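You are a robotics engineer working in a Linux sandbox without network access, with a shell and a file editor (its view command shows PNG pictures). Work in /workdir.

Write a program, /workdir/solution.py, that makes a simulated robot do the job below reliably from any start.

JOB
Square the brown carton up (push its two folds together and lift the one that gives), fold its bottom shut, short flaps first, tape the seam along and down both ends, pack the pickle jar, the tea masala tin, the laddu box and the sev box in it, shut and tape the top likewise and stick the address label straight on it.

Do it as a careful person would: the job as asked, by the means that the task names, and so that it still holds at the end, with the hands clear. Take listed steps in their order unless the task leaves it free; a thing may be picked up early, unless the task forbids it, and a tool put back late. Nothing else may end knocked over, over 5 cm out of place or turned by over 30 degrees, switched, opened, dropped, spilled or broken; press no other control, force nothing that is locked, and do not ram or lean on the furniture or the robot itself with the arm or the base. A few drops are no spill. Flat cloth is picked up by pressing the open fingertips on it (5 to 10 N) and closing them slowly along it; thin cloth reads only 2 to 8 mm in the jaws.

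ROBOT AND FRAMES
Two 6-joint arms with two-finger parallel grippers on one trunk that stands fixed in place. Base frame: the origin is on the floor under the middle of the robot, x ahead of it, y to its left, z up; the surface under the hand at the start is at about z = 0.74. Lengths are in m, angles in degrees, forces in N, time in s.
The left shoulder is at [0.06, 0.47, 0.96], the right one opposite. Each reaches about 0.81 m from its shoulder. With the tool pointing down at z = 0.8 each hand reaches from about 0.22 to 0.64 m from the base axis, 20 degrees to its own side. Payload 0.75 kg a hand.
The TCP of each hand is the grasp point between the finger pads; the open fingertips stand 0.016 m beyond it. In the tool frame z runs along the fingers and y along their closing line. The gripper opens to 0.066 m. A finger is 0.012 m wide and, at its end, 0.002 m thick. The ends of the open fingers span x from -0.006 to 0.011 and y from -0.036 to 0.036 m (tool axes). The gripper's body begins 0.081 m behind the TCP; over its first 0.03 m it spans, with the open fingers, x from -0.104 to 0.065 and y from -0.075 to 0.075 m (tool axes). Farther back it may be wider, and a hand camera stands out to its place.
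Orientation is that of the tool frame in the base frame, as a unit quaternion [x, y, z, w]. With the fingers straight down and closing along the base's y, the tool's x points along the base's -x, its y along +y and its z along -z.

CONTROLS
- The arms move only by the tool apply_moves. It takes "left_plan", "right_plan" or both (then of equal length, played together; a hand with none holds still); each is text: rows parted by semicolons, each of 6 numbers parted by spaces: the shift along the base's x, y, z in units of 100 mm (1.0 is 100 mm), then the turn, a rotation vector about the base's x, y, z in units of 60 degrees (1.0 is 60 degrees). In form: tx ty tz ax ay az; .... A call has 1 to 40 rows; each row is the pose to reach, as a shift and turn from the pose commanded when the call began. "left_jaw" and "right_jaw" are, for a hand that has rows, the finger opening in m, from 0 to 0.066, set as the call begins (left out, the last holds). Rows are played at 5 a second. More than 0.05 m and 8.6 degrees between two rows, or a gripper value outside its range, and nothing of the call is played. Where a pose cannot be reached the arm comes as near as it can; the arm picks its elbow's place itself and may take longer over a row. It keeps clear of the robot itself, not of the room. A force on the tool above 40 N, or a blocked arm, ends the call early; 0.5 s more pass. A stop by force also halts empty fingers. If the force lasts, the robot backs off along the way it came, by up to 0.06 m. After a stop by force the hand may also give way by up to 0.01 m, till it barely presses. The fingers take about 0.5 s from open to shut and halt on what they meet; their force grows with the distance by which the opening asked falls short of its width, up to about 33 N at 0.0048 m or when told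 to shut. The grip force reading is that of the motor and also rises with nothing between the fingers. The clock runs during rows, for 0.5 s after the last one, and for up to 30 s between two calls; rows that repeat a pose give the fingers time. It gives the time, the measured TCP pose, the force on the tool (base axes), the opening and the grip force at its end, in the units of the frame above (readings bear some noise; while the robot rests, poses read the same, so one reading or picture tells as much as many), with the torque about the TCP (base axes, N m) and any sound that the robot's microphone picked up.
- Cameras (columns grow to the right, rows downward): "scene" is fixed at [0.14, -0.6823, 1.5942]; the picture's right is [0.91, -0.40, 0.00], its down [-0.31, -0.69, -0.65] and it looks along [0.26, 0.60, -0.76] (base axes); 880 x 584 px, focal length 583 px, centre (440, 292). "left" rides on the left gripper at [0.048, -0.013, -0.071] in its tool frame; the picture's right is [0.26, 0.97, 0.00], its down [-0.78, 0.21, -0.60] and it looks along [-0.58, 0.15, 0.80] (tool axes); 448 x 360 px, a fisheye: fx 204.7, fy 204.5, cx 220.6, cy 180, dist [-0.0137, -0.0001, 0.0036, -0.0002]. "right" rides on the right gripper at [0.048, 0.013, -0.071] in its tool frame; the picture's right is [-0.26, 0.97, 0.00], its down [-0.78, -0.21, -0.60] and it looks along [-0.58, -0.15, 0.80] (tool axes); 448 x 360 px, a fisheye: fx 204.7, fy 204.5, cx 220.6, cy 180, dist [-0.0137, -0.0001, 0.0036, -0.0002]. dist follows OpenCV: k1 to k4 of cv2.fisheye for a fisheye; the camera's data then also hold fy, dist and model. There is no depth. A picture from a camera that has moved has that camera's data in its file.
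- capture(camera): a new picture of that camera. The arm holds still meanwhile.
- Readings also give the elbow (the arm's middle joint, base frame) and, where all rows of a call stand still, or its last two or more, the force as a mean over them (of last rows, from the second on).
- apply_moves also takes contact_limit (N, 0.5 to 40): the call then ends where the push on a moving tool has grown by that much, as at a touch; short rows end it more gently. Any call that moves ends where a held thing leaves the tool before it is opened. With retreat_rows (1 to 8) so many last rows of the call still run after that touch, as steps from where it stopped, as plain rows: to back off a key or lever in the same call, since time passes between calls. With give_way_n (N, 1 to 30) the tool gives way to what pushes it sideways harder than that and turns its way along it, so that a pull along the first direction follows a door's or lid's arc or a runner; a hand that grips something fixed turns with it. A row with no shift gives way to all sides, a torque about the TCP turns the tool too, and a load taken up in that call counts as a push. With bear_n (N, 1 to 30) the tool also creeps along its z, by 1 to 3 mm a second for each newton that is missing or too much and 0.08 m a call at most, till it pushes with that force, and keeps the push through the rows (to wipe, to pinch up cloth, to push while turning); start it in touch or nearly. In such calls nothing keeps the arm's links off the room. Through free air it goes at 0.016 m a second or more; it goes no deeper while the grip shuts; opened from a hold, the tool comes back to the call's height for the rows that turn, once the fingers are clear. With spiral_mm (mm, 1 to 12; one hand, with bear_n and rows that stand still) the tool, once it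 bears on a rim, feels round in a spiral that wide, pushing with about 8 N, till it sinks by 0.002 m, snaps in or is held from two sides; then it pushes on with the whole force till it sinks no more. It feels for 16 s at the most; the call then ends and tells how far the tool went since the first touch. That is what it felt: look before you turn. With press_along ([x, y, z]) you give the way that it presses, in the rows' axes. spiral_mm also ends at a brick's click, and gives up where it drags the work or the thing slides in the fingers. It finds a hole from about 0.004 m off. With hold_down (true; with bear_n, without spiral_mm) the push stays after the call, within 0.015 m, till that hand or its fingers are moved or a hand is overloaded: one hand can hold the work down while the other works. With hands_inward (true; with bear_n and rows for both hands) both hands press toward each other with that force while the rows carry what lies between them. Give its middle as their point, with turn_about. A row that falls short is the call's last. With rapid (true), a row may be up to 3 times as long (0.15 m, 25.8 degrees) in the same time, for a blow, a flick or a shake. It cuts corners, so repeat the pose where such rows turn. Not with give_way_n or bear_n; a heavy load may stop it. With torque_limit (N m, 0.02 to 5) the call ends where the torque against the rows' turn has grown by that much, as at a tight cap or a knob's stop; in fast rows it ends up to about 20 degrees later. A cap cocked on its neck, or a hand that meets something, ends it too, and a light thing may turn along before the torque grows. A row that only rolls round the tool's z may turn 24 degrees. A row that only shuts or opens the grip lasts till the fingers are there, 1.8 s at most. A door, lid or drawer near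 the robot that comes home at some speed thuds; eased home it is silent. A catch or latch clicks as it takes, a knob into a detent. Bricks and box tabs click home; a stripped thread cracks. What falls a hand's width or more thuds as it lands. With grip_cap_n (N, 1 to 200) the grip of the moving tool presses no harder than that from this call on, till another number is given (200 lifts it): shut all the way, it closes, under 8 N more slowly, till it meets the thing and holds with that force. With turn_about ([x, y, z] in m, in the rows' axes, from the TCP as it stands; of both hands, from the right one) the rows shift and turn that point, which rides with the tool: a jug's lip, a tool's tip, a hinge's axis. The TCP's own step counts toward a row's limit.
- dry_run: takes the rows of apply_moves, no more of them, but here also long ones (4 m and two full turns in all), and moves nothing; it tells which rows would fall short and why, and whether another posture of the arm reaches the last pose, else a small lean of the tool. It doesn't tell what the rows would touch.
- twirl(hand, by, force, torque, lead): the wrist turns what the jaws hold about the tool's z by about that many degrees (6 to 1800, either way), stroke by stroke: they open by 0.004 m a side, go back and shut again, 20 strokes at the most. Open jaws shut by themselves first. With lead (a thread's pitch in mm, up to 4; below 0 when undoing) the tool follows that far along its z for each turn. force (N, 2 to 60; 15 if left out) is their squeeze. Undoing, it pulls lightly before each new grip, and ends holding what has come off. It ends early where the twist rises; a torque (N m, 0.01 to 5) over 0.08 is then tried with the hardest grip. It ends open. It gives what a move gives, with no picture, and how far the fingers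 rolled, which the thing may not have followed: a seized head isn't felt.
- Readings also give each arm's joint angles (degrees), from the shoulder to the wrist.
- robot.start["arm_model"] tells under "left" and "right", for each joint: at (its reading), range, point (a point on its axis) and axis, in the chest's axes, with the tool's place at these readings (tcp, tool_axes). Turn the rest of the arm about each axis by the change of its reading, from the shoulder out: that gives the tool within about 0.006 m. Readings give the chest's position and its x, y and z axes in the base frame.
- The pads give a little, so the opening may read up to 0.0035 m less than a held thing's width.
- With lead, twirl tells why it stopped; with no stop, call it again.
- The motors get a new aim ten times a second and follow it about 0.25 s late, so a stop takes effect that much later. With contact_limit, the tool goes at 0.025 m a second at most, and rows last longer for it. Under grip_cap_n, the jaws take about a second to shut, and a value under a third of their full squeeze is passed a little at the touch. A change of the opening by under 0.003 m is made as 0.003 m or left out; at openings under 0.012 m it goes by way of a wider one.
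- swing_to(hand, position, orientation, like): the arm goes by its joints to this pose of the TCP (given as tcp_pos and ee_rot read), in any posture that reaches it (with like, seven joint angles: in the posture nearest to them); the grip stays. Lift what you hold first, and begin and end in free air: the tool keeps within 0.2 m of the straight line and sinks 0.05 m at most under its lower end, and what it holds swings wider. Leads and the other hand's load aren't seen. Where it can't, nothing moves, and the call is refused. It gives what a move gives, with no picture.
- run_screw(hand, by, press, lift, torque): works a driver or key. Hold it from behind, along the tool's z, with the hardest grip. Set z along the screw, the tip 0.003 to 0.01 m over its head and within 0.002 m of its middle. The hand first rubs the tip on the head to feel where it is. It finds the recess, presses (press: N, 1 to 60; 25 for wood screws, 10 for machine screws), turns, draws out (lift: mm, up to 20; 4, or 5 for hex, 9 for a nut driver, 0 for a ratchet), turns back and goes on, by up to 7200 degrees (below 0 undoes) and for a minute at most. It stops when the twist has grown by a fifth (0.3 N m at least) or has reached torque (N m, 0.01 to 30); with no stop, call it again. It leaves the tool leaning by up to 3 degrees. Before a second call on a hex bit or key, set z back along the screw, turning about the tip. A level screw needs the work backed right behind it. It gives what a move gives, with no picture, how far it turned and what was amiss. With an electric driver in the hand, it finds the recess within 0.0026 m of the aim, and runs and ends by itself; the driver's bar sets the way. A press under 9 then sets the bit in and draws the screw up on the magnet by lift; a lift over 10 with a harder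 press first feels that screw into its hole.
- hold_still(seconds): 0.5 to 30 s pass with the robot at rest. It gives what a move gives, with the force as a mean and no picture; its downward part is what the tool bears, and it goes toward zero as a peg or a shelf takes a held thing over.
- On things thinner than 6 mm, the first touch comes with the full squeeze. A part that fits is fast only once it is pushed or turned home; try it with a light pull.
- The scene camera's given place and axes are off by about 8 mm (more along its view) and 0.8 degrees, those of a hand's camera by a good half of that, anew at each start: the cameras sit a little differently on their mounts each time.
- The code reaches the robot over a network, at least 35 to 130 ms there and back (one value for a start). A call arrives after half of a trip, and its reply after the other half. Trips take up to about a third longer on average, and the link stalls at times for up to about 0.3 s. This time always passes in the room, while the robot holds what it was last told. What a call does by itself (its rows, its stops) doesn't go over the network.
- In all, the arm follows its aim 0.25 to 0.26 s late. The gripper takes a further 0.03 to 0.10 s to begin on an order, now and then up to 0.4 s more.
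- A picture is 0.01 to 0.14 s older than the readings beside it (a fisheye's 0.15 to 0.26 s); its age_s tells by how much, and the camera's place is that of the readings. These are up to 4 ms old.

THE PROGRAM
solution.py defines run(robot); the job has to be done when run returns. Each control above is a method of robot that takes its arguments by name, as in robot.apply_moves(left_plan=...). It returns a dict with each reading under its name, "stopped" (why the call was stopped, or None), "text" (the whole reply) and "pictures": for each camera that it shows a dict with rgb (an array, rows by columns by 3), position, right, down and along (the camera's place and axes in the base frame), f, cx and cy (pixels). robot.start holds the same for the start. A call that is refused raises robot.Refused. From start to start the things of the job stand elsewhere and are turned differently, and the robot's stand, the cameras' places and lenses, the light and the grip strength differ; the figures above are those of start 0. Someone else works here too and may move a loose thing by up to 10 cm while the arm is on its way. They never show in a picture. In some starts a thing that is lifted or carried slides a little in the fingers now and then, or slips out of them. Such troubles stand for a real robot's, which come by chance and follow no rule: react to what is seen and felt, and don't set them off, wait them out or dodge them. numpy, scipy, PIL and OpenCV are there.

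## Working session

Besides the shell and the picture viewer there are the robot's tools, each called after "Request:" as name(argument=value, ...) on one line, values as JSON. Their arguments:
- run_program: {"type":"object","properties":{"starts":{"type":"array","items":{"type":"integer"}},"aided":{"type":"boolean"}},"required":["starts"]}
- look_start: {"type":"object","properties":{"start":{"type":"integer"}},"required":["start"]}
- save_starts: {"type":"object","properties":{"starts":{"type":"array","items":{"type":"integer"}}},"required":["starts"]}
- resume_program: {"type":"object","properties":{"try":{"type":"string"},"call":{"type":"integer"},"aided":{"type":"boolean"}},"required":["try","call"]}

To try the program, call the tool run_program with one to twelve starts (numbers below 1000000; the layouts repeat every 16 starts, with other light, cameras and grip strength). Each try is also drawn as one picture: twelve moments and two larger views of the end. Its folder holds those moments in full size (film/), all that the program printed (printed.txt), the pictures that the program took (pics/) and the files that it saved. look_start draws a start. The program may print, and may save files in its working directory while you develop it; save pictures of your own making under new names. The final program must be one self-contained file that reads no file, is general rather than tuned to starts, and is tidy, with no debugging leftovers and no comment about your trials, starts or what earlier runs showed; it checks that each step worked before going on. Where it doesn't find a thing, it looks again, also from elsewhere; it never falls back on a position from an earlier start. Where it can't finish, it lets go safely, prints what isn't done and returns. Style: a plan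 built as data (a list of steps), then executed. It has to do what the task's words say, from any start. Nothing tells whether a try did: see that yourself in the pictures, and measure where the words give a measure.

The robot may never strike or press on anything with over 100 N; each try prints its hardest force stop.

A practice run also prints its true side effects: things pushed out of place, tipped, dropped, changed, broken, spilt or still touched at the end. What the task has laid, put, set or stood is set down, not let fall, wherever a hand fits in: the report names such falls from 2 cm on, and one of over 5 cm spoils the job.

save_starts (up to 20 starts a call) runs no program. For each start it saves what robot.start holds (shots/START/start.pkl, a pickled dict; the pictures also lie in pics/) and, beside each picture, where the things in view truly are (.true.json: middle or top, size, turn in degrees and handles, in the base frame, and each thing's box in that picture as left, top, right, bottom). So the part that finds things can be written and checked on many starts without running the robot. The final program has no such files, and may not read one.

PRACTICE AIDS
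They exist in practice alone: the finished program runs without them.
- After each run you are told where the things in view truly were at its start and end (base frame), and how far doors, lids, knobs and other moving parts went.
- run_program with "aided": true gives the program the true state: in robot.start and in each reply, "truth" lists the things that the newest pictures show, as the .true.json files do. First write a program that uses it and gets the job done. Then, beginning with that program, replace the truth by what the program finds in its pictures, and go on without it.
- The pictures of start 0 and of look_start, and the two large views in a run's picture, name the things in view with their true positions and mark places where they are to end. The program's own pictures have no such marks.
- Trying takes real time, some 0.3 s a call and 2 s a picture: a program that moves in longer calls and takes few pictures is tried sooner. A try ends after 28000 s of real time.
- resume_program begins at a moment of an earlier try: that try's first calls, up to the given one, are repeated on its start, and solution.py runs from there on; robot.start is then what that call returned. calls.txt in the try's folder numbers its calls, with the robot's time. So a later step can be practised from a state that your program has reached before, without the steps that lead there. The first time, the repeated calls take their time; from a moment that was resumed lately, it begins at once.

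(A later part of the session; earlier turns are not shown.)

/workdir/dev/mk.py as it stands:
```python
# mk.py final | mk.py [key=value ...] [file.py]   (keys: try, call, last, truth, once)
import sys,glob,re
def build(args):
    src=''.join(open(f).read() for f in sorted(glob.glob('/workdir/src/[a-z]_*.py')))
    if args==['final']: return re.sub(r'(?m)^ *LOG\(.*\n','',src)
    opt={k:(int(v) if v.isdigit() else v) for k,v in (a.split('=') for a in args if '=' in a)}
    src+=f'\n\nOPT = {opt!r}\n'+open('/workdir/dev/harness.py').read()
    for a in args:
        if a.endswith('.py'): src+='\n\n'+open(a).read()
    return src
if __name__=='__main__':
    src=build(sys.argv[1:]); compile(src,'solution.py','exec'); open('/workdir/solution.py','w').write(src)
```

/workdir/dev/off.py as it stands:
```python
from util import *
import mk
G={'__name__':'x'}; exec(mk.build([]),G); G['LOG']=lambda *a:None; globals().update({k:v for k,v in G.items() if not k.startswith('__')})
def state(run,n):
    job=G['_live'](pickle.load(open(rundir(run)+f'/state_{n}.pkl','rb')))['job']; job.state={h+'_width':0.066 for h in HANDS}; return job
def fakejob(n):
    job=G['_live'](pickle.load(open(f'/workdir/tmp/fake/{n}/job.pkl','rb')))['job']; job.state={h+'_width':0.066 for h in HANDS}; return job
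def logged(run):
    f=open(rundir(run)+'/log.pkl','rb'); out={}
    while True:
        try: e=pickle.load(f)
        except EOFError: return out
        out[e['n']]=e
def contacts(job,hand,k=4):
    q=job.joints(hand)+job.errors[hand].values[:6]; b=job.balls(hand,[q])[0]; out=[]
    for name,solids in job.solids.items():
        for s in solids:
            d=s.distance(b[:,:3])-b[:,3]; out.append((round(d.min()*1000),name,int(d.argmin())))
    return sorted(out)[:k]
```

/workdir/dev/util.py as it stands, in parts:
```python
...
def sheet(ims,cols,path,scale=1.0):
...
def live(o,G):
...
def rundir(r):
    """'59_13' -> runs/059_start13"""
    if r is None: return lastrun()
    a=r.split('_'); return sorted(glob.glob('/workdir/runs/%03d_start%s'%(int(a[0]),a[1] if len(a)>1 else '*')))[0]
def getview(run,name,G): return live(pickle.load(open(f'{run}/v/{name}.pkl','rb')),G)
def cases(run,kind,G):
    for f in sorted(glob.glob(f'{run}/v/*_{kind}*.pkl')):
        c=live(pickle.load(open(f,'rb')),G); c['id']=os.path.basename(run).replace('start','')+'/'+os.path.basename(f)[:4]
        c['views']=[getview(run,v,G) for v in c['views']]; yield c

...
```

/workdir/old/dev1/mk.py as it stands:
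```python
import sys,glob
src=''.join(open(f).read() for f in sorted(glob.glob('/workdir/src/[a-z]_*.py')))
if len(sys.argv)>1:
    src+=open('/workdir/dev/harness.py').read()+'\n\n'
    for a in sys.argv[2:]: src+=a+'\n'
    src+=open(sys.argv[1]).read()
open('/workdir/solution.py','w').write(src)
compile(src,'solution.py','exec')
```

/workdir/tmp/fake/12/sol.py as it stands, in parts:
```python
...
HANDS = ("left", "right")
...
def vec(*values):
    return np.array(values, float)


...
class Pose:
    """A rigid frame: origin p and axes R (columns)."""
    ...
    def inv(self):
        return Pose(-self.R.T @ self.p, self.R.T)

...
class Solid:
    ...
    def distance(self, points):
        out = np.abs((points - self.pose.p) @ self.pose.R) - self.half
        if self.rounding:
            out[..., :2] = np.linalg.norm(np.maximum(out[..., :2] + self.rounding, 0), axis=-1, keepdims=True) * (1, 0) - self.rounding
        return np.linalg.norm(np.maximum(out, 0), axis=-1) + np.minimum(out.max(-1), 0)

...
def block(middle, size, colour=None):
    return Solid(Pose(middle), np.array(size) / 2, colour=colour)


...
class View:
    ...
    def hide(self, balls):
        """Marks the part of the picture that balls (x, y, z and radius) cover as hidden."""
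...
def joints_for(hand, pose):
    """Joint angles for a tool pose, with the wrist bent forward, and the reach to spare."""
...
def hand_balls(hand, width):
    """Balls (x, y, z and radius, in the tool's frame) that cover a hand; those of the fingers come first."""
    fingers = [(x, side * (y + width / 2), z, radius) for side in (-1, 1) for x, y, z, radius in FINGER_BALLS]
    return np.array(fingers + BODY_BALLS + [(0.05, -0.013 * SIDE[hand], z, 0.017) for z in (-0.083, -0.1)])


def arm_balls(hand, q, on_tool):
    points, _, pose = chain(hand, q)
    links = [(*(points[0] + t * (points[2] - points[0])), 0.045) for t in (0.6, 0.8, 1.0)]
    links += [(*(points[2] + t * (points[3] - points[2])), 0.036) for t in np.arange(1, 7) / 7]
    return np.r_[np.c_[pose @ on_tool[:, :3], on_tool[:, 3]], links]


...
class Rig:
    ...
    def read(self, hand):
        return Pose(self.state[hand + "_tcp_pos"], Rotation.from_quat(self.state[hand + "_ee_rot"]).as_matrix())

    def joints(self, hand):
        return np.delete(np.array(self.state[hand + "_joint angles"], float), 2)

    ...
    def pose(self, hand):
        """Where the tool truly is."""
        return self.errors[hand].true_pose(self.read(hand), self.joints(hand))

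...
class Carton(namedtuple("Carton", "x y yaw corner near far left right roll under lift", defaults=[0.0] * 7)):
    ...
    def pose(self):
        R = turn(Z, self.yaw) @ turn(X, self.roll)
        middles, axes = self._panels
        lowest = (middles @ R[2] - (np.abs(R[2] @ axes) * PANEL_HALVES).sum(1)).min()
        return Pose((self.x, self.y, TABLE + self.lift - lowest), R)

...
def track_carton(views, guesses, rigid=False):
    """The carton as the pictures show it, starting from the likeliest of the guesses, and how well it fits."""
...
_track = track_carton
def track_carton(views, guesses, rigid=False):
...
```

```bash
cd /workdir; for s in 0 4 10 9 2; do echo "#### $s"; grep -v '^   mv\|vantage' runs/081_start$s/log.txt | grep -B3 -A1 '^!!' | cut -c1-200; done
```

```text
#### 0
  choose pack left -0.0049 (180, -10, 180) <-2 L1@1 ball7 right flap>
  find [263] laddu box [448. 369.] 104.6 q0.94 0.0s err [-5. -3.] 0.6
  track [269] (382 -10 -94.1 th89.9 n-45 f-48 l-45 r-45 R0) q0.27 0.1s true (380 -0 -89.3 th90.1 n-45 f-47 l-46 r-45 R0)
!! [269] attempt 0 Failure("the carton isn't where it was") [('pack', 2245), ('confirm_carton', 1287)]
  (again)
#### 4
  choose pack left 0.0022 (180, 0, 180) <3 L1 joints [56. 53. 32. -0. 75. 53.]..[56. 58. 48. -0. 95. 53.]>
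  find [304] sev box [342. 469.] 10.4 q0.91 0.1s err [-12.   5.] -0.6
  track [310] (386 14 -91.0 th90.3 n-45 f-48 l-48 r-45 R0) q0.24 0.1s true (385 8 -93.0 th90.2 n-44 f-43 l-48 r-46 R0)
!! [310] attempt 0 Failure("the carton isn't where it was") [('pack', 2245), ('confirm_carton', 1287)]
  (again)
--
  choose pack left 0.0059 (180, 0, 180) 
  find [328] sev box [341. 471.] 9.3 q0.93 0.0s err [-11.   6.] -0.7
  [332] stopped: stopped in row 5 (left hand): the held thing left the tool; the commanded pose is now the measured one
!! [332] attempt 1 Slipped('a move was stopped in row 5 (left hand): the held thing left the tool') [('pack', 2243), ('_spied', 2676), ('move', 434), ('_play', 636)]
  (again)
--
  station [  0.36  -0.13 -35.  ] 0.0129 rough 0.0129 lift 0.0129
  choose carrying 0.0175 [((0.0175), (20, 1, 0, 0.016), ''), ((0.019), (-20, -1, 0, 0.016), '')]
  track [387] (331 16 -95.7 th90.4 n-9 f3 l0 r-6 R0) q0.46 0.2s true (382 8 -92.8 th90.2 n-9 f-0 l-4 r-4 R0)
!! [387] attempt 0 Failure('the carton has been moved') [('bring_to_tape', 2042), ('carry', 1669), ('mind_carton', 1293)]
  (again)
#### 10
  choose carrying -0.0124 [((-0.0124), (30, 1, 0.03, 0.016), '<-7 L0@1 ball38 trunk>'), ((0.0068), (-40, -1, 0.015, 0.016), '')]
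  choose carrying -0.0034 [((-0.0034), (50, 1, 0, 0.016), '<-1 L0@1 ball38 trunk>'), ((0.0111), (-50, -1, 0.015, 0.007), '')]
  track [88] (397 -84 -71.1 th91.2 n0 f0 l0 r0 R90) q0.46 0.2s true (395 -88 -72.7 th89.6 n0 f0 l0 r-0 R90)
!! [90] attempt 0 Failure('a move was out of reach') [('stand_up', 1691), ('carry', 1671), ('_spied', 2676), ('move', 434), ('_play', 636)]
  (again)
--
  find [195] tape gun [ 561. -454.] -5.1 q0.66 0.2s err [14.  4.] 0.9
  track [198] (304 -90 -32.5 th90.0 n90 f90 l90 r90 R0) q0.55 0.2s true (303 -88 -33.3 th89.7 n90 f90 l90 r90 R0)
  tape [ 0.   -0.01  0.01 -0.    0.21  0.48  0.46  0.45  0.47  0.49  0.51  0.52  0.53  0.55  0.56  0.54  0.53  0.51]
!! [202] attempt 0 Failure('the tape has gaps') [('tape_seam', 2146)]
  (again)
--
  choose pack left -0.0009 (0, 0, 180) <0 L1@1 ball11 left flap>
  find [318] tea masala tin [505. 216.] 36.9 q0.92 0.0s err [-3.  1.] -32.1
  track [324] (360 -21 -94.1 th89.7 n-45 f-45 l-45 r-42 R0) q0.28 0.1s true (369 -17 -91.4 th90.4 n-44 f-42 l-46 r-46 R0)
!! [324] attempt 0 Failure("the carton isn't where it was") [('pack', 2245), ('confirm_carton', 1287)]
  (again)
--
  choose pack left -0.0008 (0, 0, 180) <0 L1@1 ball11 left flap>
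  find [342] tea masala tin [507. 213.] 30.4 q0.89 0.1s err [-2.  0.] -38.6
  track [348] (359 -22 -94.4 th89.3 n-42 f-42 l-45 r-42 R0) q0.20 0.1s true (369 -17 -91.4 th90.4 n-44 f-42 l-46 r-46 R0)
!! [348] attempt 1 Failure("the carton isn't where it was") [('pack', 2245), ('confirm_carton', 1287)]
  (again)
--
  choose push_flaps 0.0135 [((0.0195), ((144.2180860442737), 25, 0, 135), ''), ((0.0135), ((-35.781913955726324), 25, -15, 45), '')]
  track [448] (362 -129 -36.0 th91.5 n-12 f0 l0 r0 R0) q0.48 0.2s true (358 -130 -38.1 th90.4 n-13 f-0 l-1 r-3 R0)
  track [454] (362 -131 -37.1 th90.3 n-12 f6 l42 r72 R0) q0.69 1.3s true (358 -130 -38.2 th90.4 n-13 f-0 l42 r71 R0)
!! [454] attempt 0 Failure("the short flaps don't stay folded") [('fold_short_flaps', 1838)]
  (again)
#### 9
  find [273] laddu box [528. 329.] 118.1 q0.94 0.1s err [ 3. -2.] 0.1
  choose pack left -0.0006 (180, 0, 180) <1 L1@1 ball7 right flap>
  find [275] laddu box [525. 329.] 118.1 q0.94 0.0s err [ 0. -2.] 0.1
!! [280] attempt 0 Failure('a move was out of reach') [('pack', 2244), ('travel', 538), ('_spied', 2676), ('move', 434), ('_play', 636)]
  (again)
--
  find [296] laddu box [529. 331.] 118.7 q1.00 0.1s err [ 4. -1.] 0.7
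  choose pack left -0.0007 (180, 0, 180) <1 L1 joints [57. 56. 26.  7. 66. 54.]..[57. 59. 45.  7. 88. 56.]>
  find [298] laddu box [526. 331.] 118.8 q0.94 0.1s err [ 1. -1.] 0.8
!! [303] attempt 1 Failure('a move was out of reach') [('pack', 2244), ('travel', 538), ('_spied', 2676), ('move', 434), ('_play', 636)]
  (again)
--
  label [  0.1123   0.1084 -24.1746] 0.17
  find [455] address label [ 333. -454.] -9.4 q0.90 0.2s err [ 1. -0.] 0.6
  choose take_label right -0.0063 (<<run_path>.Pose object at 0x7f20ecb049b0>, -75, 38, False) 
!! [460] attempt 0 Failure('a move was out of reach') [('stick_label', 2357), ('take_label', 2312), ('_spied', 2676), ('move', 434), ('_play', 636)]
  (again)
!! [463] recovery 1 Failure('a move was out of reach') [('withdraw', 2429), ('back_off', 526), ('_spied', 2676), ('move', 434), ('_play', 636)]
  track [471] (363 -130 -35.8 th90.0 n90 f90 l90 r90 R0) q0.68 0.2s true (358 -127 -36.1 th90.2 n90 f90 l90 r90 R0)
#### 2
```

```bash
cd /workdir/dev; cat > /tmp/t.py <<'E'
from off import *
for run,ns in (('81_10',[90]),('81_9',[280,303,459,460,463])):
    L=logged(run)
    for n in ns:
        e=L[n]; 
        r=e.get('r') or e.get('reply') or e
        print(run,n,list(e.keys()) if n==90 else '')
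        for k,v in e.items():
            if isinstance(v,dict) and 'text' in v: print(v['text'][:420].replace('\n',' | ')); print([np.round(v[h+'_joint angles']).tolist() for h in HANDS])
E
PYTHONPATH=/workdir/dev:$PYTHONPATH python3 /tmp/t.py; sed -n '/== 26 /,/== 27 /p' ../runs/081_start9/log.txt | cut -c1-200 | head -24
```

```text
81_10 90 ['n', 'name', 'kw', 'reply', 'tag', 'state']
time_s: 156.6 | left_tcp_pos: [0.2625, -0.0335, 0.8195] | left_ee_rot: [-0.115, 0.922, 0.027, 0.368] | left_ft_force: [0.7, -1.0, 1.2] | left_torque: [0.05, 0.0, 0.03] | left_width: 0.0338 | left_grip_force: 0.0 | left_joint angles: [82.7, 50.5, 0.0, 67.2, -45.6, 72.8, 115.3] | left_elbow: [0.0939, 0.2031, 1.1053] | left hand out of reach, approached as far as the arm can: row 5 (row 5: the arm would meet the robot's body; short by 0.
[[83.0, 50.0, 0.0, 67.0, -46.0, 73.0, 115.0], [54.0, 16.0, 0.0, 142.0, -114.0, 28.0, 146.0]]
81_9 280 
time_s: 591.5 | left_tcp_pos: [0.3751, -0.0479, 0.9163] | left_ee_rot: [0.032, 0.997, -0.071, -0.01] | left_ft_force: [-2.4, 3.7, -0.6] | left_torque: [0.07, -0.02, 0.0] | left_width: 0.0495 | left_grip_force: 19.0 | left_joint angles: [56.8, 61.2, 0.0, 17.0, 5.7, 95.8, 53.9] | left_elbow: [0.22, 0.226, 1.0531] | left hand out of reach, approached as far as the arm can: row 25 (row 25: the arm is stretched; short by 0.01 m and 1.0 deg
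[[57.0, 61.0, 0.0, 17.0, 6.0, 96.0, 54.0], [9.0, -17.0, 0.0, 114.0, -2.0, 83.0, 6.0]]
81_9 303 
time_s: 646.4 | left_tcp_pos: [0.3755, -0.0483, 0.9154] | left_ee_rot: [0.032, 0.997, -0.073, -0.01] | left_ft_force: [-1.5, 3.3, -1.7] | left_torque: [0.12, 0.02, -0.04] | left_width: 0.0495 | left_grip_force: 19.6 | left_joint angles: [56.8, 61.1, 0.0, 17.3, 5.8, 95.4, 53.9] | left_elbow: [0.2201, 0.2259, 1.0529] | left hand out of reach, approached as far as the arm can: row 25 (row 25: the arm is stretched; short by 0.011 m and 1.
[[57.0, 61.0, 0.0, 17.0, 6.0, 95.0, 54.0], [9.0, -17.0, 0.0, 114.0, -2.0, 84.0, 7.0]]
81_9 459 
time_s: 1011.4 | left_tcp_pos: [0.3254, 0.4291, 1.0274] | left_ee_rot: [0.013, 1.0, 0.018, -0.008] | left_ft_force: [1.8, -1.8, -0.2] | left_mean force: [1.76, -0.9, -0.13] | left_torque: [0.03, -0.06, 0.0] | left_width: 0.066 | left_grip_force: 0.1 | left_joint angles: [10.2, -15.9, 0.0, 113.2, -1.9, 84.0, 8.8] | left_elbow: [0.035, 0.4742, 1.2651] | right_tcp_pos: [0.291, -0.4281, 0.8273] | right_ee_rot: [0.696, 0.266, -0.186, 0.641] | ri
[[10.0, -16.0, 0.0, 113.0, -2.0, 84.0, 9.0], [48.0, 43.0, 0.0, 123.0, -46.0, 94.0, -138.0]]
81_9 460 
time_s: 1013.2 | left_tcp_pos: [0.3253, 0.4291, 1.0275] | left_ee_rot: [0.013, 1.0, 0.018, -0.008] | left_ft_force: [0.9, -0.8, 0.7] | left_torque: [0.0, 0.01, 0.0] | left_width: 0.066 | left_grip_force: 0.3 | left_joint angles: [10.1, -15.9, 0.0, 113.2, -1.9, 84.0, 8.8] | left_elbow: [0.035, 0.4742, 1.2651] | right_tcp_pos: [0.2517, -0.4224, 0.8484] | right_ee_rot: [0.7, 0.276, -0.186, 0.631] | right_ft_force: [4.7, -0.4, -3.7] | right_tor
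[[10.0, -16.0, 0.0, 113.0, -2.0, 84.0, 9.0], [55.0, 36.0, 0.0, 129.0, -40.0, 93.0, -137.0]]
81_9 463 
time_s: 1017.6 | left_tcp_pos: [0.3277, 0.4295, 1.0432] | left_ee_rot: [0.013, 1.0, 0.016, -0.005] | left_ft_force: [0.9, -0.4, -2.3] | left_torque: [0.0, -0.1, 0.0] | left_width: 0.066 | left_grip_force: 0.1 | left_joint angles: [9.8, -16.0, 0.0, 110.2, -1.6, 86.7, 8.3] | left_elbow: [0.035, 0.4742, 1.2651] | right_tcp_pos: [0.2516, -0.4224, 0.8493] | right_ee_rot: [0.699, 0.278, -0.184, 0.632] | right_ft_force: [4.1, 1.3, -4.0] | right_to
[[10.0, -16.0, 0.0, 110.0, -2.0, 87.0, 8.0], [55.0, 36.0, 0.0, 129.0, -40.0, 93.0, -137.0]]
== 26 stick the label on [452] sim 990 real 1972
  label [  0.1123   0.1084 -24.1746] 0.17
   mv 453 ('l', [-1, -5, 6, 1, 0, 0], [4, -1, 0])
  choose vantage right 0.0198 (0, 0, -150, 0) 
   mv 454 ('r', [1, 1, 3, -1, 0, 1], [3, 0, -1])
  find [455] address label [ 333. -454.] -9.4 q0.90 0.2s err [ 1. -0.] 0.6
  choose take_label right -0.0063 (<<run_path>.Pose object at 0x7f20ecb049b0>, -75, 38, False) 
   mv 456 ('r', [1, 1, 1, -1, 0, 0], [2, 2, 2])
   mv 457 ('r', [1, 1, 0, 0, 0, 0], [-2, -2, 2])
   mv 458 ('r', [0, -1, 0, 0, 0, 0], [-2, -2, 1])
   mv 459 ('r', [0, 0, 4, -1, -1, 0], [-4, 0, 16])
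!! [460] attempt 0 Failure('a move was out of reach') [('stick_label', 2357), ('take_label', 2312), ('_spied', 2676), ('move', 434), ('_play', 636)]
  (again)
   mv 462 ('l', [0, 0, 0, 0, 0, 0], [2, 0, 0])
!! [463] recovery 1 Failure('a move was out of reach') [('withdraw', 2429), ('back_off', 526), ('_spied', 2676), ('move', 434), ('_play', 636)]
   mv 465 ('l', [0, 0, 0, 0, 0, 0], [0, -1, -1])
   mv 466 ('l', [2, 0, 3, 0, -1, 0], [0, 0, -2]) ('r', [-3, 1, 2, 1, 0, 0], [1, -2, -2])
   mv 467 ('l', [-2, -1, 3, 0, 0, 0], [0, 0, 2])
   mv 468 ('r', [-2, 1, 0, 0, 1, -1], [0, 0, 3])
  choose vantage left 0.0198 (0, 0, 150, 0) 
  choose vantage right 0.0197 (0, 0, -150, 0) 
   mv 469 ('l', [-1, 1, -11, 0, 0, 0], [-3, 4, 0]) ('r', [0, 0, -1, 0, 0, 0], [0, 0, 2])
  track [471] (363 -130 -35.8 th90.0 n90 f90 l90 r90 R0) q0.68 0.2s true (358 -127 -36.1 th90.2 n90 f90 l90 r90 R0)
   mv 472 ('l', [-2, 1, 11, 0, -1, 0], [2, -1, 0])
```

```bash
cd /workdir; cat src/d_sight.py; ls runs/081_start0/v | sed -n 1,200p | tr '\n' ' ' | cut -c1-900
```

```text
# ---------------------------------------------------------------- finding shapes in pictures

def colour_maps(rgb):
    """For each colour that things are known by, how well each pixel shows it, from 0 to 1."""
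    smooth = cv2.GaussianBlur(rgb.astype(np.float32), (0, 0), 0.7)
    r, g, b = np.moveaxis(np.log(smooth + 8), 2, 0)
    glare = ramp(smooth[..., 0], 240, 254)
    table = ramp(2 * g - r - b, 0.03, 0.07) * ramp(2 * g - r - b, 0.3, 0.22) * ramp(r - b, 0.25, 0.18)
    plain = table * ramp(smooth[..., 1], 70, 130) * ramp(smooth[..., 1], 240, 220)
    cast = ((r - b) * plain).sum() / (plain.sum() + 500) * ramp(smooth[..., 2], 252, 225)
    r, b = r - cast / 2, b + cast / 2
    rg, gb = r - g, g - b
    warmth = np.maximum(ramp(1.5 * rg + gb + 0.12 * glare, 0.02, 0.56) * ramp(gb, -0.02, 0.08), 0.8 * glare * ramp(r - b, 0.04, 0.16))
    blown = ramp(smooth.min(2), 222, 232)
    return {"card": np.maximum(warmth * ramp(gb, 0.62, 0.4) * ramp(rg, 0.75, 0.5), 0.27 * blown),
            "table": ramp(rg, 0.04, 0.0) * ramp(2 * gb - rg, -0.02, 0.08),
            "red": ramp(rg - 0.8 * np.abs(gb), 0.15, 0.7),
            "orange": ramp(gb, 0.2, 0.75) * ramp(rg + 0.15 * glare, 0.05, 0.25),
            "green": ramp(-rg, 0.12, 0.55) * ramp(gb, -0.05, 0.1),
            "pink": ramp(rg - gb + 0.15 * glare, 0.03, 0.35) * ramp(gb, 0.08, -0.02) * ramp(rg, 0.9, 0.6) * ramp(smooth[..., 0] - smooth[..., 1], 5, 20),
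            "blue": ramp(b - r, 0.2, 0.8) * ramp(gb, 0.0, -0.15),
            "white": ramp(smooth.min(2), 120, 225) * ramp(gb - rg, 0.09, 0.03),
            "slate": ramp(b - r, 0.03, 0.17) * ramp(gb - rg, 0.08, 0.03) * ramp(smooth[..., 0], 200, 140),
            "light": np.log(smooth.sum(2) + 40)}


def filled(mask):
    """The mask with each of its patches filled out to its hull, so that print on a thing counts as part of it."""
    patches = cv2.morphologyEx(mask.astype(np.uint8), cv2.MORPH_CLOSE, np.ones((5, 5), np.uint8))
    for patch in cv2.findContours(patches, cv2.RETR_EXTERNAL, cv2.CHAIN_APPROX_SIMPLE)[0]:
        cv2.fillConvexPoly(patches, cv2.convexHull(patch), 1)
    return patches


def sample(image, pixels):
    return ndimage.map_coordinates(image, [pixels[..., 1], pixels[..., 0]], order=1, mode="nearest")


def placed(marks, pose):
    """Marks (rows of a point, the tangent there and the inward direction) taken into a frame."""
    return np.stack([pose @ marks[:, 0], marks[:, 1] @ pose.R.T, marks[:, 2] @ pose.R.T], 1)


def trace(view, image, marks, reach, kind="fall"):
    """Looks across each mark for a fall of the image toward the outer side, a step either way or a thin valley.

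    Returns the pixel found, the normal there and the strength of the find: 0 if there is none, -1 if it is hidden."""
    at = view.project(marks[:, 0])
    tangent = view.project(marks[:, 0] + 0.001 * marks[:, 1]) - at
    tangent /= np.linalg.norm(tangent, axis=1, keepdims=True) + 1e-9
    normal = tangent[:, ::-1] * vec(1, -1)
    inward = view.project(marks[:, 0] + 0.001 * marks[:, 2]) - at
    normal *= np.where((normal * inward).sum(1) > 0, -1.0, 1.0)[:, None]
    steps = np.arange(-reach - 4, reach + 4.01, 0.5)
    across = at[:, None] + steps[None, :, None] * normal[:, None]
    profile = np.mean([sample(image, across + k * tangent[:, None]) for k in (-2, -1, 0, 1, 2)], axis=0)
    if kind == "valley":
        response = ndimage.gaussian_filter1d(profile, 3.0, order=2, axis=1) * 30
    else:
        response = -ndimage.gaussian_filter1d(profile, 2.0, order=1, axis=1) * 6
        response = np.abs(response) if kind == "step" else response
    weighted = response * (np.abs(steps) <= reach) * (1 - 0.4 * (steps / reach) ** 2)
    best = np.clip(weighted.argmax(1), 1, len(steps) - 2)
    low, mid, high = (response[np.arange(len(best)), best + k] for k in (-1, 0, 1))
    offset = steps[best] + 0.5 * np.clip(0.5 * (low - high) / np.minimum(low - 2 * mid + high, -1e-9), -1, 1)
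    found = at + offset[:, None] * normal
    strength = np.where((mid >= low) & (mid >= high) & view.shows(found), np.maximum(mid, 0), 0.0)
    return found, normal, np.where(view.shows(at), strength, -1.0)


def overlap(views, solids):
    """How much of the pictures the solids account for: pixels of their colour count for them, others against."""
    solids = [solid for solid in solids if solid.colour]
    corners = [solid.corners() for solid in solids]
    colours = list(dict.fromkeys(solid.colour for solid in solids))
    total = 0.0
    for view in views:
        pixels = np.clip(8 * view.project(np.concatenate(corners)) - 4, -3e4, 3e4).astype(np.int32)
        painted = np.zeros(view.evidence(colours[0]).shape, np.uint8)
        for solid, points in zip(solids, np.split(pixels, np.cumsum([len(c) for c in corners]))):
            cv2.fillConvexPoly(painted, cv2.convexHull(points), 1 + colours.index(solid.colour), shift=4)
        total += sum(view.evidence(colour)[painted == 1 + i].sum() for i, colour in enumerate(colours))
    return total


def climb(score, values, steps):
    """Betters the values one at a time, in ever smaller steps."""
    values, best = np.array(values, float), score(values)
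    for size in (1.0, 0.5, 0.25, 0.12):
        for _ in range(8):
            before = best
            for move in np.r_[np.diag(steps), -np.diag(steps)] * size:
                trial = score(values + move)
                if trial > best:
                    values, best = values + move, trial
            if best == before:
                break
    return values, best


def edge_finds(view, solids, reach, only=None):
    """Where the picture shows the solids' edges: (solid's index, its marks, pixels, normals, weights) for each."""
    finds = []
    for index, solid in enumerate(solids):
        marks = solid.outline(view.pose.p, 0.008) if solid.colour and only in (None, index) else []
        if not len(marks):
            continue
        point, tangent, inward = np.moveaxis(placed(marks, solid.pose), 1, 0)
        outward = np.cross(tangent, point - view.pose.p)
        outward *= -np.sign((outward * inward).sum(1, keepdims=True)) / np.linalg.norm(outward, axis=1, keepdims=True)
        rays = point + 0.003 * outward - view.pose.p
        depth = np.linalg.norm(rays, axis=1)
        rays /= depth[:, None]
        behind = np.array([each.range(view.pose.p, rays) - depth for each in solids])
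        alike = behind[[each.colour == solid.colour for each in solids]].min(0)
        steepness = np.abs(rays @ solid.pose.R[:, solid.half.argmin()]) + 1e-6
        for chosen, image, kind, weight in (
                (np.isinf(alike) & (behind.min(0) > -0.01), view.colours[solid.colour], "fall", 1.0),
                (np.isfinite(alike) & (alike * steepness > 0.01), view.colours["light"], "step", 0.5)):
            if chosen.any():
                found, normal, strength = trace(view, image, placed(marks[chosen], solid.pose), reach, kind)
                unknown = (strength < 0) | (sample(view.murk, found) > 0.5) & (solid.colour == "card")
                weights = np.where(unknown, np.nan, weight * ramp(strength, 0.03, 0.12))
                finds.append((index, marks[chosen, 0], found, normal, weights))
    return finds


def fit_edges(views, build, values, spread):
    """Adjusts the values from which solids are built till their edges lie on those in the pictures.

    Returns them, with the share of the edges in sight that were found in place."""
    first, values = np.array(values, float), np.array(values, float)
    for reach in (7, 4, 3.5):
        finds = [edge_finds(view, build(values), reach) for view in views]
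        if not all(finds):
            return values, 0.0
        found, normal, weights = ([np.concatenate([f[k] for f in each]) for each in finds] for k in (2, 3, 4))
        weights = np.concatenate(weights)

        def gaps(trial):
            solids = build(trial)
            return np.concatenate([
                ((view.project(np.concatenate([solids[f[0]].pose @ f[1] for f in each])) - pixels) * normals).sum(1)
                for view, each, pixels, normals in zip(views, finds, found, normal)])
        values = least_squares(lambda trial: np.r_[gaps(trial) * np.nan_to_num(weights), (trial - first) / spread],
                               values, loss="cauchy", f_scale=reach / 3, x_scale=spread, max_nfev=8).x
    in_place = (np.abs(gaps(values)) < 3.0) & (weights > 0.2)
    return values, in_place.sum() / max(np.isfinite(weights).sum(), 12)
0001_scene.pkl 0002_right.pkl 0005_right.pkl 0007_right.pkl 0009_right.pkl 0011_right.pkl 0013_right.pkl 0015_right.pkl 0017_right.pkl 0020_left.pkl 0022_left.pkl 0024_left.pkl 0026_left.pkl 0028_left.pkl 0030_left.pkl 0032_left.pkl 0034_findlad.pkl 0034_findpic.pkl 0034_findsev.pkl 0034_findtea.pkl 0034_left.pkl 0036_right.pkl 0038_findadd.pkl 0038_findtap.pkl 0038_right.pkl 0041_right.pkl 0041_track.pkl 0046_left.pkl 0047_right.pkl 0047_track.pkl 0049_left.pkl 0050_right.pkl 0050_track.pkl 0077_left.pkl 0078_right.pkl 0078_track.pkl 0086_left.pkl 0087_right.pkl 0087_track.pkl 0089_left.pkl 0090_right.pkl 0090_track.pkl 0098_left.pkl 0099_right.pkl 0099_track.pkl 0101_left.pkl 0102_right.pkl 0102_track.pkl 0110_left.pkl 0111_right.pkl 0111_track.pkl 0113_left.pkl 0114_right.pkl 0114_track.pkl 0119_left.pkl 0120_right.pkl 0120_track.pkl 0122_left.pkl 0123_right.pkl 0123_track.pkl 0138_le
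```

```bash
cd /workdir/dev; cat > /tmp/t.py <<'E'
from off import *
import re,glob
for d in sorted(glob.glob('/workdir/runs/0[6-8]*_start*')):
    m=re.match(r'.*/0(\d+)_start(\d+)',d); run=f'{m[1]}_{m[2]}'
    try: L=logged(run)
    except Exception as e: continue
    for n,e in L.items():
        r=e['reply']
        if isinstance(r,dict) and 'out of reach' in r.get('text',''):
            for line in r['text'].split('\n'):
                if 'out of reach' in line:
                    h=line.split()[0]
                    q=np.delete(np.array(r[h+'_joint angles'],float),2)
                    b=arm_balls(h,q,hand_balls(h,r[h+'_width']))
                    dd=block((-0.1, 0, 0.63), (0.55, 1.4, 0.41)).distance(b[:,:3])-b[:,3]; i=dd.argmin()
                    print(run,n,h,line.split('can:')[-1][:130],q.round(0),i,b[i].round(3),round(dd[i],4))
E
PYTHONPATH=/workdir/dev:$PYTHONPATH python3 /tmp/t.py
```

```text
76_4 102 left  row 3 (row 3: the arm would meet the robot's body; short by 0.006 m and 0.0 degrees) [ 79.  31. 105. -49.  53. 126.] 38 [0.174 0.049 0.849 0.017] -0.0031
78_0 174 right  row 27 (row 27: the arm is stretched; short by 0.02 m and 6.0 degrees) [ 19.  54.  18.  18.  91. -36.] 40 [ 0.217 -0.415  1.038  0.045] 0.162
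78_10 185 right  row 26 (row 26: the arm is stretched; short by 0.004 m and 1.0 degrees) [ 22.  53.  15.  10.  98. -27.] 40 [ 0.213 -0.407  1.041  0.045] 0.164
78_6 177 right  row 29 (row 29: the arm is stretched; short by 0.014 m and 5.0 degrees) [ 22.  54.  15.  23.  88. -27.] 40 [ 0.214 -0.407  1.037  0.045] 0.1606
78_7 542 right  row 6 (row 6: the arm would meet the robot's body; short by 0.007 m and 0.0 degrees) [  75.   30.  129. -143.   61.  -78.] 23 [ 0.186 -0.084  0.843  0.018] -0.0042
81_10 90 left  row 5 (row 5: the arm would meet the robot's body; short by 0.003 m and 0.0 degrees) [ 83.  50.  67. -46.  73. 115.] 38 [ 0.174 -0.067  0.847  0.017] -0.0054
81_11 214 right  row 3 (row 3: the arm would meet the robot's body; short by 0.019 m and 0.0 degrees) [114.  52.  45. -67. 100.  22.] 29 [-0.091  0.079  0.962  0.011] 0.1156
81_11 217 right  row 1 (row 1: the arm would meet the robot's body; short by 0.03 m and 1.0 degrees) [114.  51.  45. -67. 100.  21.] 29 [-0.091  0.078  0.962  0.011] 0.116
81_11 220 right  row 1 (row 1: the arm would meet the robot's body; short by 0.031 m and 2.0 degrees) [114.  51.  45. -67. 100.  21.] 29 [-0.092  0.078  0.963  0.011] 0.1169
81_11 223 right  row 1 (row 1: the arm would meet the robot's body; short by 0.03 m and 2.0 degrees) [114.  51.  46. -67. 100.  21.] 29 [-0.091  0.077  0.963  0.011] 0.1169
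81_11 226 right  row 1 (row 1: the arm would meet the robot's body; short by 0.03 m and 2.0 degrees) [114.  51.  46. -67. 100.  21.] 29 [-0.091  0.077  0.965  0.011] 0.1188
81_11 229 right  row 1 (row 1: the arm would meet the robot's body; short by 0.03 m and 2.0 degrees) [114.  51.  46. -67. 100.  21.] 29 [-0.091  0.077  0.966  0.011] 0.1198
81_9 280 left  row 25 (row 25: the arm is stretched; short by 0.01 m and 1.0 degrees) [57. 61. 17.  6. 96. 54.] 40 [0.156 0.324 1.015 0.045] 0.1354
81_9 303 left  row 25 (row 25: the arm is stretched; short by 0.011 m and 1.0 degrees) [57. 61. 17.  6. 95. 54.] 40 [0.156 0.324 1.016 0.045] 0.1357
81_9 460 right  row 6 (row 6: the arm would meet the robot's body; short by 0.007 m and 0.0 degrees) [  55.   36.  129.  -40.   93. -137.] 18 [ 0.198 -0.325  0.823  0.018] 0.0045
81_9 463 right  row 1 (row 1: the arm would meet the robot's body; short by 0.019 m and 0.0 degrees) [  55.   36.  129.  -40.   93. -137.] 18 [ 0.197 -0.325  0.824  0.018] 0.004
```

```bash
cd /workdir/dev; cat > /tmp/t.py <<'E'
from off import *
L=logged('81_9')
for n in (279,280,281,302,303):
    e=L[n]; print(n,e['name'],e['tag'], type(e['state']), {k:(v if len(str(v))<30 else str(v)[-120:]) for k,v in e['kw'].items()})
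    r=e['reply']; print(r.get('left_tcp_pos'), r.get('left_joint angles'))
    if 'left_tcp_pos' in r:
        P=Pose(r['left_tcp_pos'],Rotation.from_quat(r['left_ee_rot']).as_matrix()); print('  ik',joints_for('left',P))
job=state('81_9',int(sorted([int(f.split('_')[-1][:-4]) for f in __import__('glob').glob(rundir('81_9')+'/state_*.pkl') if int(f.split('_')[-1][:-4])<280])[-1]))
print(job.errors['left'].values.round(3))
E
PYTHONPATH=/workdir/dev:$PYTHONPATH python3 /tmp/t.py; grep -v vantage ../runs/081_start11/log.txt | sed -n '/attempt 0 Failure(.the tape/,$p' | cut -c1-200 | head -30
```

```text
279 apply_moves pack the laddu box <class 'dict'> {'left_plan': '200 -0.04726 0.02476;0.11559 0.00527 1.02850 -0.02241 -0.04782 0.02829;0.11388 0.00782 1.18228 -0.02285 -0.04835 0.03017'}
[0.5263, 0.33, 0.8731] [17.1, 32.1, 0.0, 79.4, -1.0, 69.2, -136.2]
  ik (array([  17.0937,   32.1249,   79.3116,   -0.9962,   69.2428, -136.1978]), np.float64(0.10381678158642926))
280 apply_moves pack the laddu box <class 'dict'> {'left_plan': '62 0.23372 2.50042;-1.58878 -3.86647 0.15549 -0.09662 0.23372 2.50042;-1.58878 -3.86647 0.15549 -0.09662 0.23372 2.50042'}
[0.3751, -0.0479, 0.9163] [56.8, 61.2, 0.0, 17.0, 5.7, 95.8, 53.9]
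  ik (array([56.8411, 60.9212, 17.5053,  5.6251, 95.5155, 54.002 ]), np.float64(0.0009089213482659231))
281 hold_still pack the laddu box <class 'dict'> {'seconds': 1.5}
[0.3753, -0.0484, 0.9156] [56.8, 61.4, 0.0, 16.7, 5.8, 95.8, 54.0]
  ik (array([56.8294, 61.0056, 17.4849,  5.6903, 95.3584, 53.9892]), np.float64(0.0009030396039618749))
302 apply_moves pack the laddu box <class 'dict'> {'left_plan': '096 -0.02815 0.01140;0.02722 0.04199 0.97149 -0.01129 -0.02731 0.01390;0.01931 0.04540 1.12151 -0.01166 -0.02647 0.01505'}
[0.5248, 0.3313, 0.8719] [17.1, 32.2, 0.0, 79.4, -1.2, 69.6, -135.8]
  ik (array([  17.0886,   32.2246,   79.3924,   -1.2261,   69.5963, -135.6496]), np.float64(0.10405600184473962))
303 apply_moves pack the laddu box <class 'dict'> {'left_plan': '73 0.22048 2.49600;-1.57405 -3.89517 0.16770 -0.09073 0.22048 2.49600;-1.57405 -3.89517 0.16770 -0.09073 0.22048 2.49600'}
[0.3755, -0.0483, 0.9154] [56.8, 61.1, 0.0, 17.3, 5.8, 95.4, 53.9]
  ik (array([56.7855, 60.4665, 18.6069,  5.7544, 94.6882, 53.8924]), np.float64(0.0012557571342419749))
[-0.448 -0.415  0.529  1.27  -1.165  1.227 -0.002  0.001  0.001  0.006  0.012 -0.   ]
!! [180] attempt 0 Failure('the tape has gaps') [('tape_seam', 2146)]
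  (again)
   mv 182 ('l', [0, 0, 0, 0, 0, 0], [0, -3, -1]) ('r', [0, 0, 0, 0, 0, 0], [-4, 0, 1])
   mv 183 ('l', [0, -1, 1, 0, 0, 0], [1, 0, -2]) ('r', [0, 1, -1, 0, 0, 0], [-1, 0, -2])
   mv 184 ('l', [-1, -3, 3, 1, 0, 0], [3, -1, 1])
   mv 185 ('r', [-1, 0, 5, 0, 0, 1], [4, 2, 1])
   mv 186 ('l', [0, 1, -5, 0, 0, 0], [-2, 4, -2]) ('r', [-1, 0, 0, 0, 0, 0], [-1, -2, -1])
  track [188] (295 -77 -37.5 th90.0 n90 f90 l90 r90 R0) q0.57 0.2s true (302 -68 -36.8 th89.9 n90 f90 l90 r90 R0)
   mv 189 ('r', [-1, -1, -2, 0, 0, 0], [-4, 0, 0])
  find [190] tape gun [ 611. -452.] -0.8 q0.73 0.2s err [ -8. -13.] -0.8
  draw 0.0164 0
   mv 191 ('r', [-2, 0, -1, -1, 3, 0], [3, 2, -3])
  find [192] tape gun [ 612. -450.] -0.8 q0.74 0.1s err [ -7. -11.] -0.8
   mv 193 ('r', [1, 0, 3, 0, 0, 0], [0, -1, 2])
   mv 194 ('r', [1, -4, 0, 0, 0, -1], [-1, 0, 2])
   mv 195 ('r', [1, 1, 0, 0, 0, 1], [-5, 0, 4])
   mv 196 ('r', [-7, 3, -9, -1, 2, 1], [2, 1, -8])
  held [197] tape gun [-2.  3.  9. -1. -4.  1.] q0.73 true [ 5. 14. 11. -0. -5.  2.]
  grip [ 1.9 -0.8 -0.1  0.7 -1.3 -0.6] 0.73 0.0217
   mv 198 ('r', [8, -2, -4, -3, 4, -1], [1, 0, -2])
  held [199] tape gun [-0. -1.  0. -0.  0. -0.] q0.78 true [-6.  2. -9. -0. -1.  0.]
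  grip [ 2.1 -1.1 -1.3  0.8 -1.7 -0.3] 0.78 0.0217
  choose tape_seam left 0.018 (-0.03, (142.54750603691937), 50, 0, 180) 
   mv 200 ('l', [0, 1, -4, 1, -1, 0], [1, 0, 2])
   mv 201 ('l', [3, -3, 20, -1, -1, -1], [-1, 0, 13])
   mv 202 ('r', [1, 0, -2, 0, 0, 0], [5, 2, -3])
  [203] heard rip, rip
   mv 203 ('r', [1, -1, 3, 0, 0, 0], [-4, -2, -6])
  [204] heard rip, rip
   mv 204 ('r', [1, -1, 20, 2, -2, 0], [3, 1, 5])
```

```bash
cd /workdir/dev; sed -n 80,200p util.py | head -70; grep -n "def " util.py; ls ../runs/081_start10/v | grep -E "^03[24][0-9]" | tr '\n' ' '
```

```text
6:def load_src(files=None):
13:def loadpic(path):
15:def truth(start):
20:def sheet(ims,cols,path,scale=1.0):
30:def draw(view,segs,s=2,col=(0,255,0),im=None,pose=None):
36:def lastrun(k=1): return sorted(glob.glob('/workdir/runs/*'),key=lambda p:(int(os.path.basename(p).split('_')[0]),os.path.getmtime(p)))[-k]
37:def live(o,G):
47:def views(run,G):
49:def rundir(r):
53:def getview(run,name,G): return live(pickle.load(open(f'{run}/v/{name}.pkl','rb')),G)
54:def cases(run,kind,G):
59:def overlay(view,solids,s=2,im=None,col=(0,255,0),G=None):
68:def start_view(s,c,G):
0324_left.pkl 0324_track.pkl 0340_findtea.pkl 0340_left.pkl 0342_findtea.pkl 0342_left.pkl 0348_left.pkl 0348_track.pkl 
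```

```bash
cd /workdir/dev; sed -n 47,68p util.py; cat > /tmp/t.py <<'E'
from off import *
ims=[]
for run,n in (('81_0','0269'),('81_4','0310'),('81_10','0324'),('81_10','0348')):
    v=getview(rundir(run),n+'_left',G); t=live(pickle.load(open(f'{rundir(run)}/v/{n}_track.pkl','rb')),G)
    if n=='0269': print(type(t), t.keys() if isinstance(t,dict) else [type(x) for x in t])
    im=v.rgb.copy(); im[v.hidden>0]=im[v.hidden>0]//2+np.array([60,0,60],np.uint8)
    ims.append(im)
sheet(ims,4,'/workdir/tmp/a.png',0.8)
E
PYTHONPATH=/workdir/dev:$PYTHONPATH python3 /tmp/t.py
```

```text
def views(run,G):
    return {os.path.basename(f)[:-4]:live(pickle.load(open(f,'rb')),G) for f in sorted(glob.glob(run+'/v/*.pkl')) if f[:-4].split('_')[-1] in ('left','right','scene')}
def rundir(r):
    """'59_13' -> runs/059_start13"""
    if r is None: return lastrun()
    a=r.split('_'); return sorted(glob.glob('/workdir/runs/%03d_start%s'%(int(a[0]),a[1] if len(a)>1 else '*')))[0]
def getview(run,name,G): return live(pickle.load(open(f'{run}/v/{name}.pkl','rb')),G)
def cases(run,kind,G):
    for f in sorted(glob.glob(f'{run}/v/*_{kind}*.pkl')):
        c=live(pickle.load(open(f,'rb')),G); c['id']=os.path.basename(run).replace('start','')+'/'+os.path.basename(f)[:4]
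        c['views']=[getview(run,v,G) for v in c['views']]; yield c

def overlay(view,solids,s=2,im=None,col=(0,255,0),G=None):
    if im is None:
        im=view.rgb.copy(); h=view.hidden>0; im[h]=(im[h]*0.6+np.array([60,0,60])).astype(np.uint8)
        im=cv2.resize(im,None,fx=s,fy=s,interpolation=cv2.INTER_CUBIC)
    for i,marks,found,normal,w in G['edge_finds'](view,solids,2.5):
        q=(view.project(solids[i].pose@marks)+0.5)*s-0.5
        for a,ww in zip(q,w):
            if np.isfinite(ww): cv2.circle(im,tuple(np.round(a*16).astype(int)),16,col if ww>0.6 else (0,255,255) if ww>0.2 else (255,0,255),-1,cv2.LINE_AA,4)
    return im
def start_view(s,c,G):
<class 'dict'> dict_keys(['views', 'guesses', 'rigid', 'truth', 'found'])
```

View /workdir/tmp/a.png

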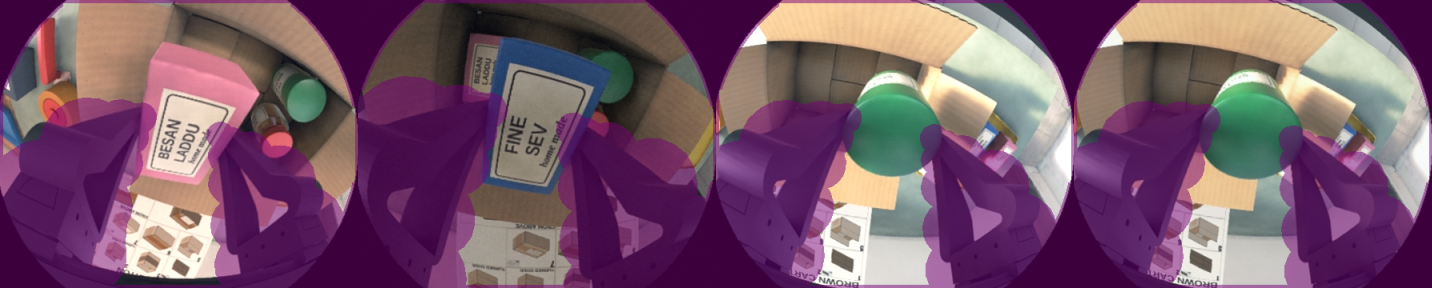

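```bash
cd /workdir/dev; cat > /tmp/t.py <<'E'
from off import *
import copy
for run in ('81_0','81_2','81_3','81_4','81_9','81_10'):
    L=logged(run)
    for c in cases(rundir(run),'track',G):
        if not c['rigid'] or len(c['views'])!=1: continue
        n=int(c['id'][-4:]); e=L[n]
        if not e['tag'].startswith('pack'): continue
        r=L[n-1]['reply']; w=r['left_width']; held=r['left_grip_force']>5
        v=c['views'][0]; g=c['guesses'][0]; tr=c['truth']
        out=[]
        for mask in (0,1):
            v.evidences={}
            if mask:
                if not held: break
                P=Pose(r['left_tcp_pos'],Rotation.from_quat(r['left_ee_rot']).as_matrix()); P=v.pose@v.read.inv()@P
                ball=[(0,0,0.038,0.038)] if ('jar' in e['tag'] or 'tin' in e['tag']) else [(x,0,0.023,0.036) for x in (-0.02,0.02)]
                v.hide([(*(P@vec(*b[:3])),b[3]) for b in ball])
            f,q=track_carton([v],[g],rigid=True)
            out.append(f'q{q:.2f} d({(f.x-g.x)*1e3:.0f},{(f.y-g.y)*1e3:.0f},{f.yaw-g.yaw:.1f}) e({(f.x-tr.x)*1e3:.0f},{(f.y-tr.y)*1e3:.0f},{f.yaw-tr.yaw:.1f})')
        print(c['id'],e['tag'][9:14],'held' if held else '    ',' | '.join(out))
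E
PYTHONPATH=/workdir/dev:$PYTHONPATH python3 /tmp/t.py
```

```text
081_0/0237 pickl held q0.66 d(1,-1,-0.0) e(-0,-4,0.4) | q0.71 d(1,-1,-0.0) e(-0,-4,0.4)
081_0/0243 pickl      q0.82 d(-1,1,-0.1) e(-1,-3,0.3)
081_0/0253 tea m held q0.85 d(-1,0,-0.0) e(-2,-3,0.3) | q0.86 d(-1,0,-0.0) e(-2,-3,0.3)
081_0/0259 tea m      q0.79 d(-0,-0,0.0) e(-2,-3,0.4)
081_0/0269 laddu held q0.27 d(4,-7,-5.3) e(1,-10,-4.9) | q0.27 d(4,-7,-5.3) e(1,-10,-4.9)
081_0/0293 laddu held q0.56 d(1,-0,-1.3) e(-0,-3,-0.8) | q0.57 d(1,-0,-1.3) e(-0,-3,-0.8)
081_0/0299 laddu      q0.73 d(-2,-7,1.8) e(-3,-3,0.1)
081_0/0309 sev b held q0.79 d(4,-0,1.4) e(1,-3,1.5) | q0.79 d(4,-0,1.4) e(1,-3,1.6)
081_0/0315 sev b      q0.70 d(-2,-0,-0.6) e(-1,-3,0.9)
081_2/0266 pickl held q0.69 d(-1,2,-0.3) e(-4,3,-0.6) | q0.66 d(-1,2,-0.3) e(-4,3,-0.6)
081_2/0272 pickl      q0.80 d(0,-1,0.0) e(-4,2,-0.6)
081_2/0282 tea m held q0.77 d(-1,-0,-0.1) e(-5,2,-0.7) | q0.77 d(-1,-0,-0.1) e(-5,2,-0.7)
081_2/0288 tea m      q0.77 d(-2,2,-1.3) e(-4,2,-0.7)
081_2/0298 laddu held q0.65 d(2,0,0.3) e(-3,2,-0.4) | q0.61 d(2,-0,0.3) e(-3,2,-0.4)
081_2/0304 laddu      q0.70 d(0,-4,-0.2) e(-2,1,-0.6)
081_2/0314 sev b held q0.77 d(-2,-1,0.0) e(-5,-0,-0.6) | q0.79 d(-2,-1,0.0) e(-5,-0,-0.6)
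081_2/0320 sev b      q0.63 d(-0,2,0.0) e(-5,2,-0.6)
081_3/0230 pickl held q0.69 d(-1,1,-0.2) e(8,-0,0.2) | q0.79 d(-1,1,-0.3) e(8,-0,0.1)
081_3/0236 pickl      q0.66 d(1,1,1.0) e(8,-1,0.0)
081_3/0246 tea m held q0.76 d(1,0,0.1) e(8,-1,0.1) | q0.77 d(1,0,0.1) e(8,-1,0.1)
081_3/0252 tea m      q0.76 d(-1,2,-0.5) e(9,-1,0.2)
081_4/0262 pickl held q0.65 d(-1,2,-0.2) e(-5,4,-0.4) | q0.71 d(-1,2,-0.2) e(-5,4,-0.5)
081_4/0268 pickl      q0.82 d(1,1,0.5) e(-5,5,-0.3)
081_4/0278 tea m held q0.74 d(-0,-2,0.2) e(-5,3,-0.1) | q0.74 d(-0,-2,0.2) e(-5,3,-0.1)
081_4/0284 tea m      q0.82 d(-2,4,-1.5) e(-4,4,-0.1)
081_4/0294 laddu held q0.56 d(1,-1,0.1) e(-3,3,0.0) | q0.62 d(2,-1,-0.0) e(-2,2,-0.1)
081_4/0300 laddu      q0.41 d(2,-6,-0.1) e(-1,-3,-0.0)
081_4/0310 sev b held q0.24 d(2,9,2.0) e(1,6,2.0) | q0.45 d(1,12,1.3) e(0,9,1.3)
081_4/0352 sev b held q0.63 d(1,1,-1.0) e(-3,3,-1.2) | q0.73 d(2,1,-1.3) e(-3,3,-1.6)
081_4/0358 sev b      q0.69 d(-2,-1,1.1) e(-6,2,-0.1)
081_9/0249 pickl held q0.52 d(-0,3,-0.3) e(4,0,0.4) | q0.57 d(-1,3,-0.3) e(4,0,0.4)
081_9/0255 pickl      q0.56 d(-0,-1,0.2) e(4,-1,0.6)
081_9/0265 tea m held q0.76 d(1,1,0.1) e(4,-0,0.7) | q0.76 d(1,1,0.1) e(4,-0,0.7)
081_9/0271 tea m      q0.75 d(-1,0,-0.7) e(4,-1,0.5)
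081_9/0327 laddu held q0.51 d(-1,1,0.4) e(3,-1,0.9) | q0.70 d(-1,0,0.0) e(4,-1,0.6)
081_9/0333 laddu      q0.55 d(0,-6,-0.0) e(4,-3,0.6)
081_9/0343 sev b held q0.61 d(1,1,-0.1) e(5,-2,0.5) | q0.78 d(0,1,-0.1) e(4,-2,0.5)
081_9/0349 sev b      q0.53 d(-0,-1,-0.1) e(5,-2,0.4)
081_10/0308 pickl held q0.69 d(0,-1,-0.2) e(2,0,1.2) | q0.76 d(0,-1,-0.2) e(2,0,1.2)
081_10/0314 pickl      q0.56 d(-2,0,0.3) e(1,0,1.5)
081_10/0324 tea m held q0.28 d(-9,-4,-4.2) e(-8,-4,-2.7) | q0.28 d(-9,-4,-4.2) e(-8,-4,-2.6)
081_10/0348 tea m held q0.20 d(-11,-7,-4.9) e(-9,-6,-3.0) | q0.18 d(-10,-7,-5.2) e(-9,-6,-3.3)
081_10/0372 tea m held q0.69 d(-1,-2,-1.1) e(2,0,0.9) | q0.69 d(-1,-2,-1.1) e(2,0,0.9)
081_10/0378 tea m      q0.80 d(-0,1,0.7) e(2,1,1.6)
081_10/0388 laddu held q0.74 d(1,-1,-0.3) e(3,-0,1.4) | q0.74 d(1,-1,-0.3) e(3,-0,1.4)
081_10/0394 laddu      q0.84 d(-2,-7,0.7) e(2,-0,1.4)
081_10/0404 sev b held q0.59 d(1,1,0.6) e(3,0,2.0) | q0.60 d(1,1,0.6) e(3,0,2.0)
081_10/0410 sev b      q0.84 d(-1,0,-0.8) e(2,0,1.2)
```

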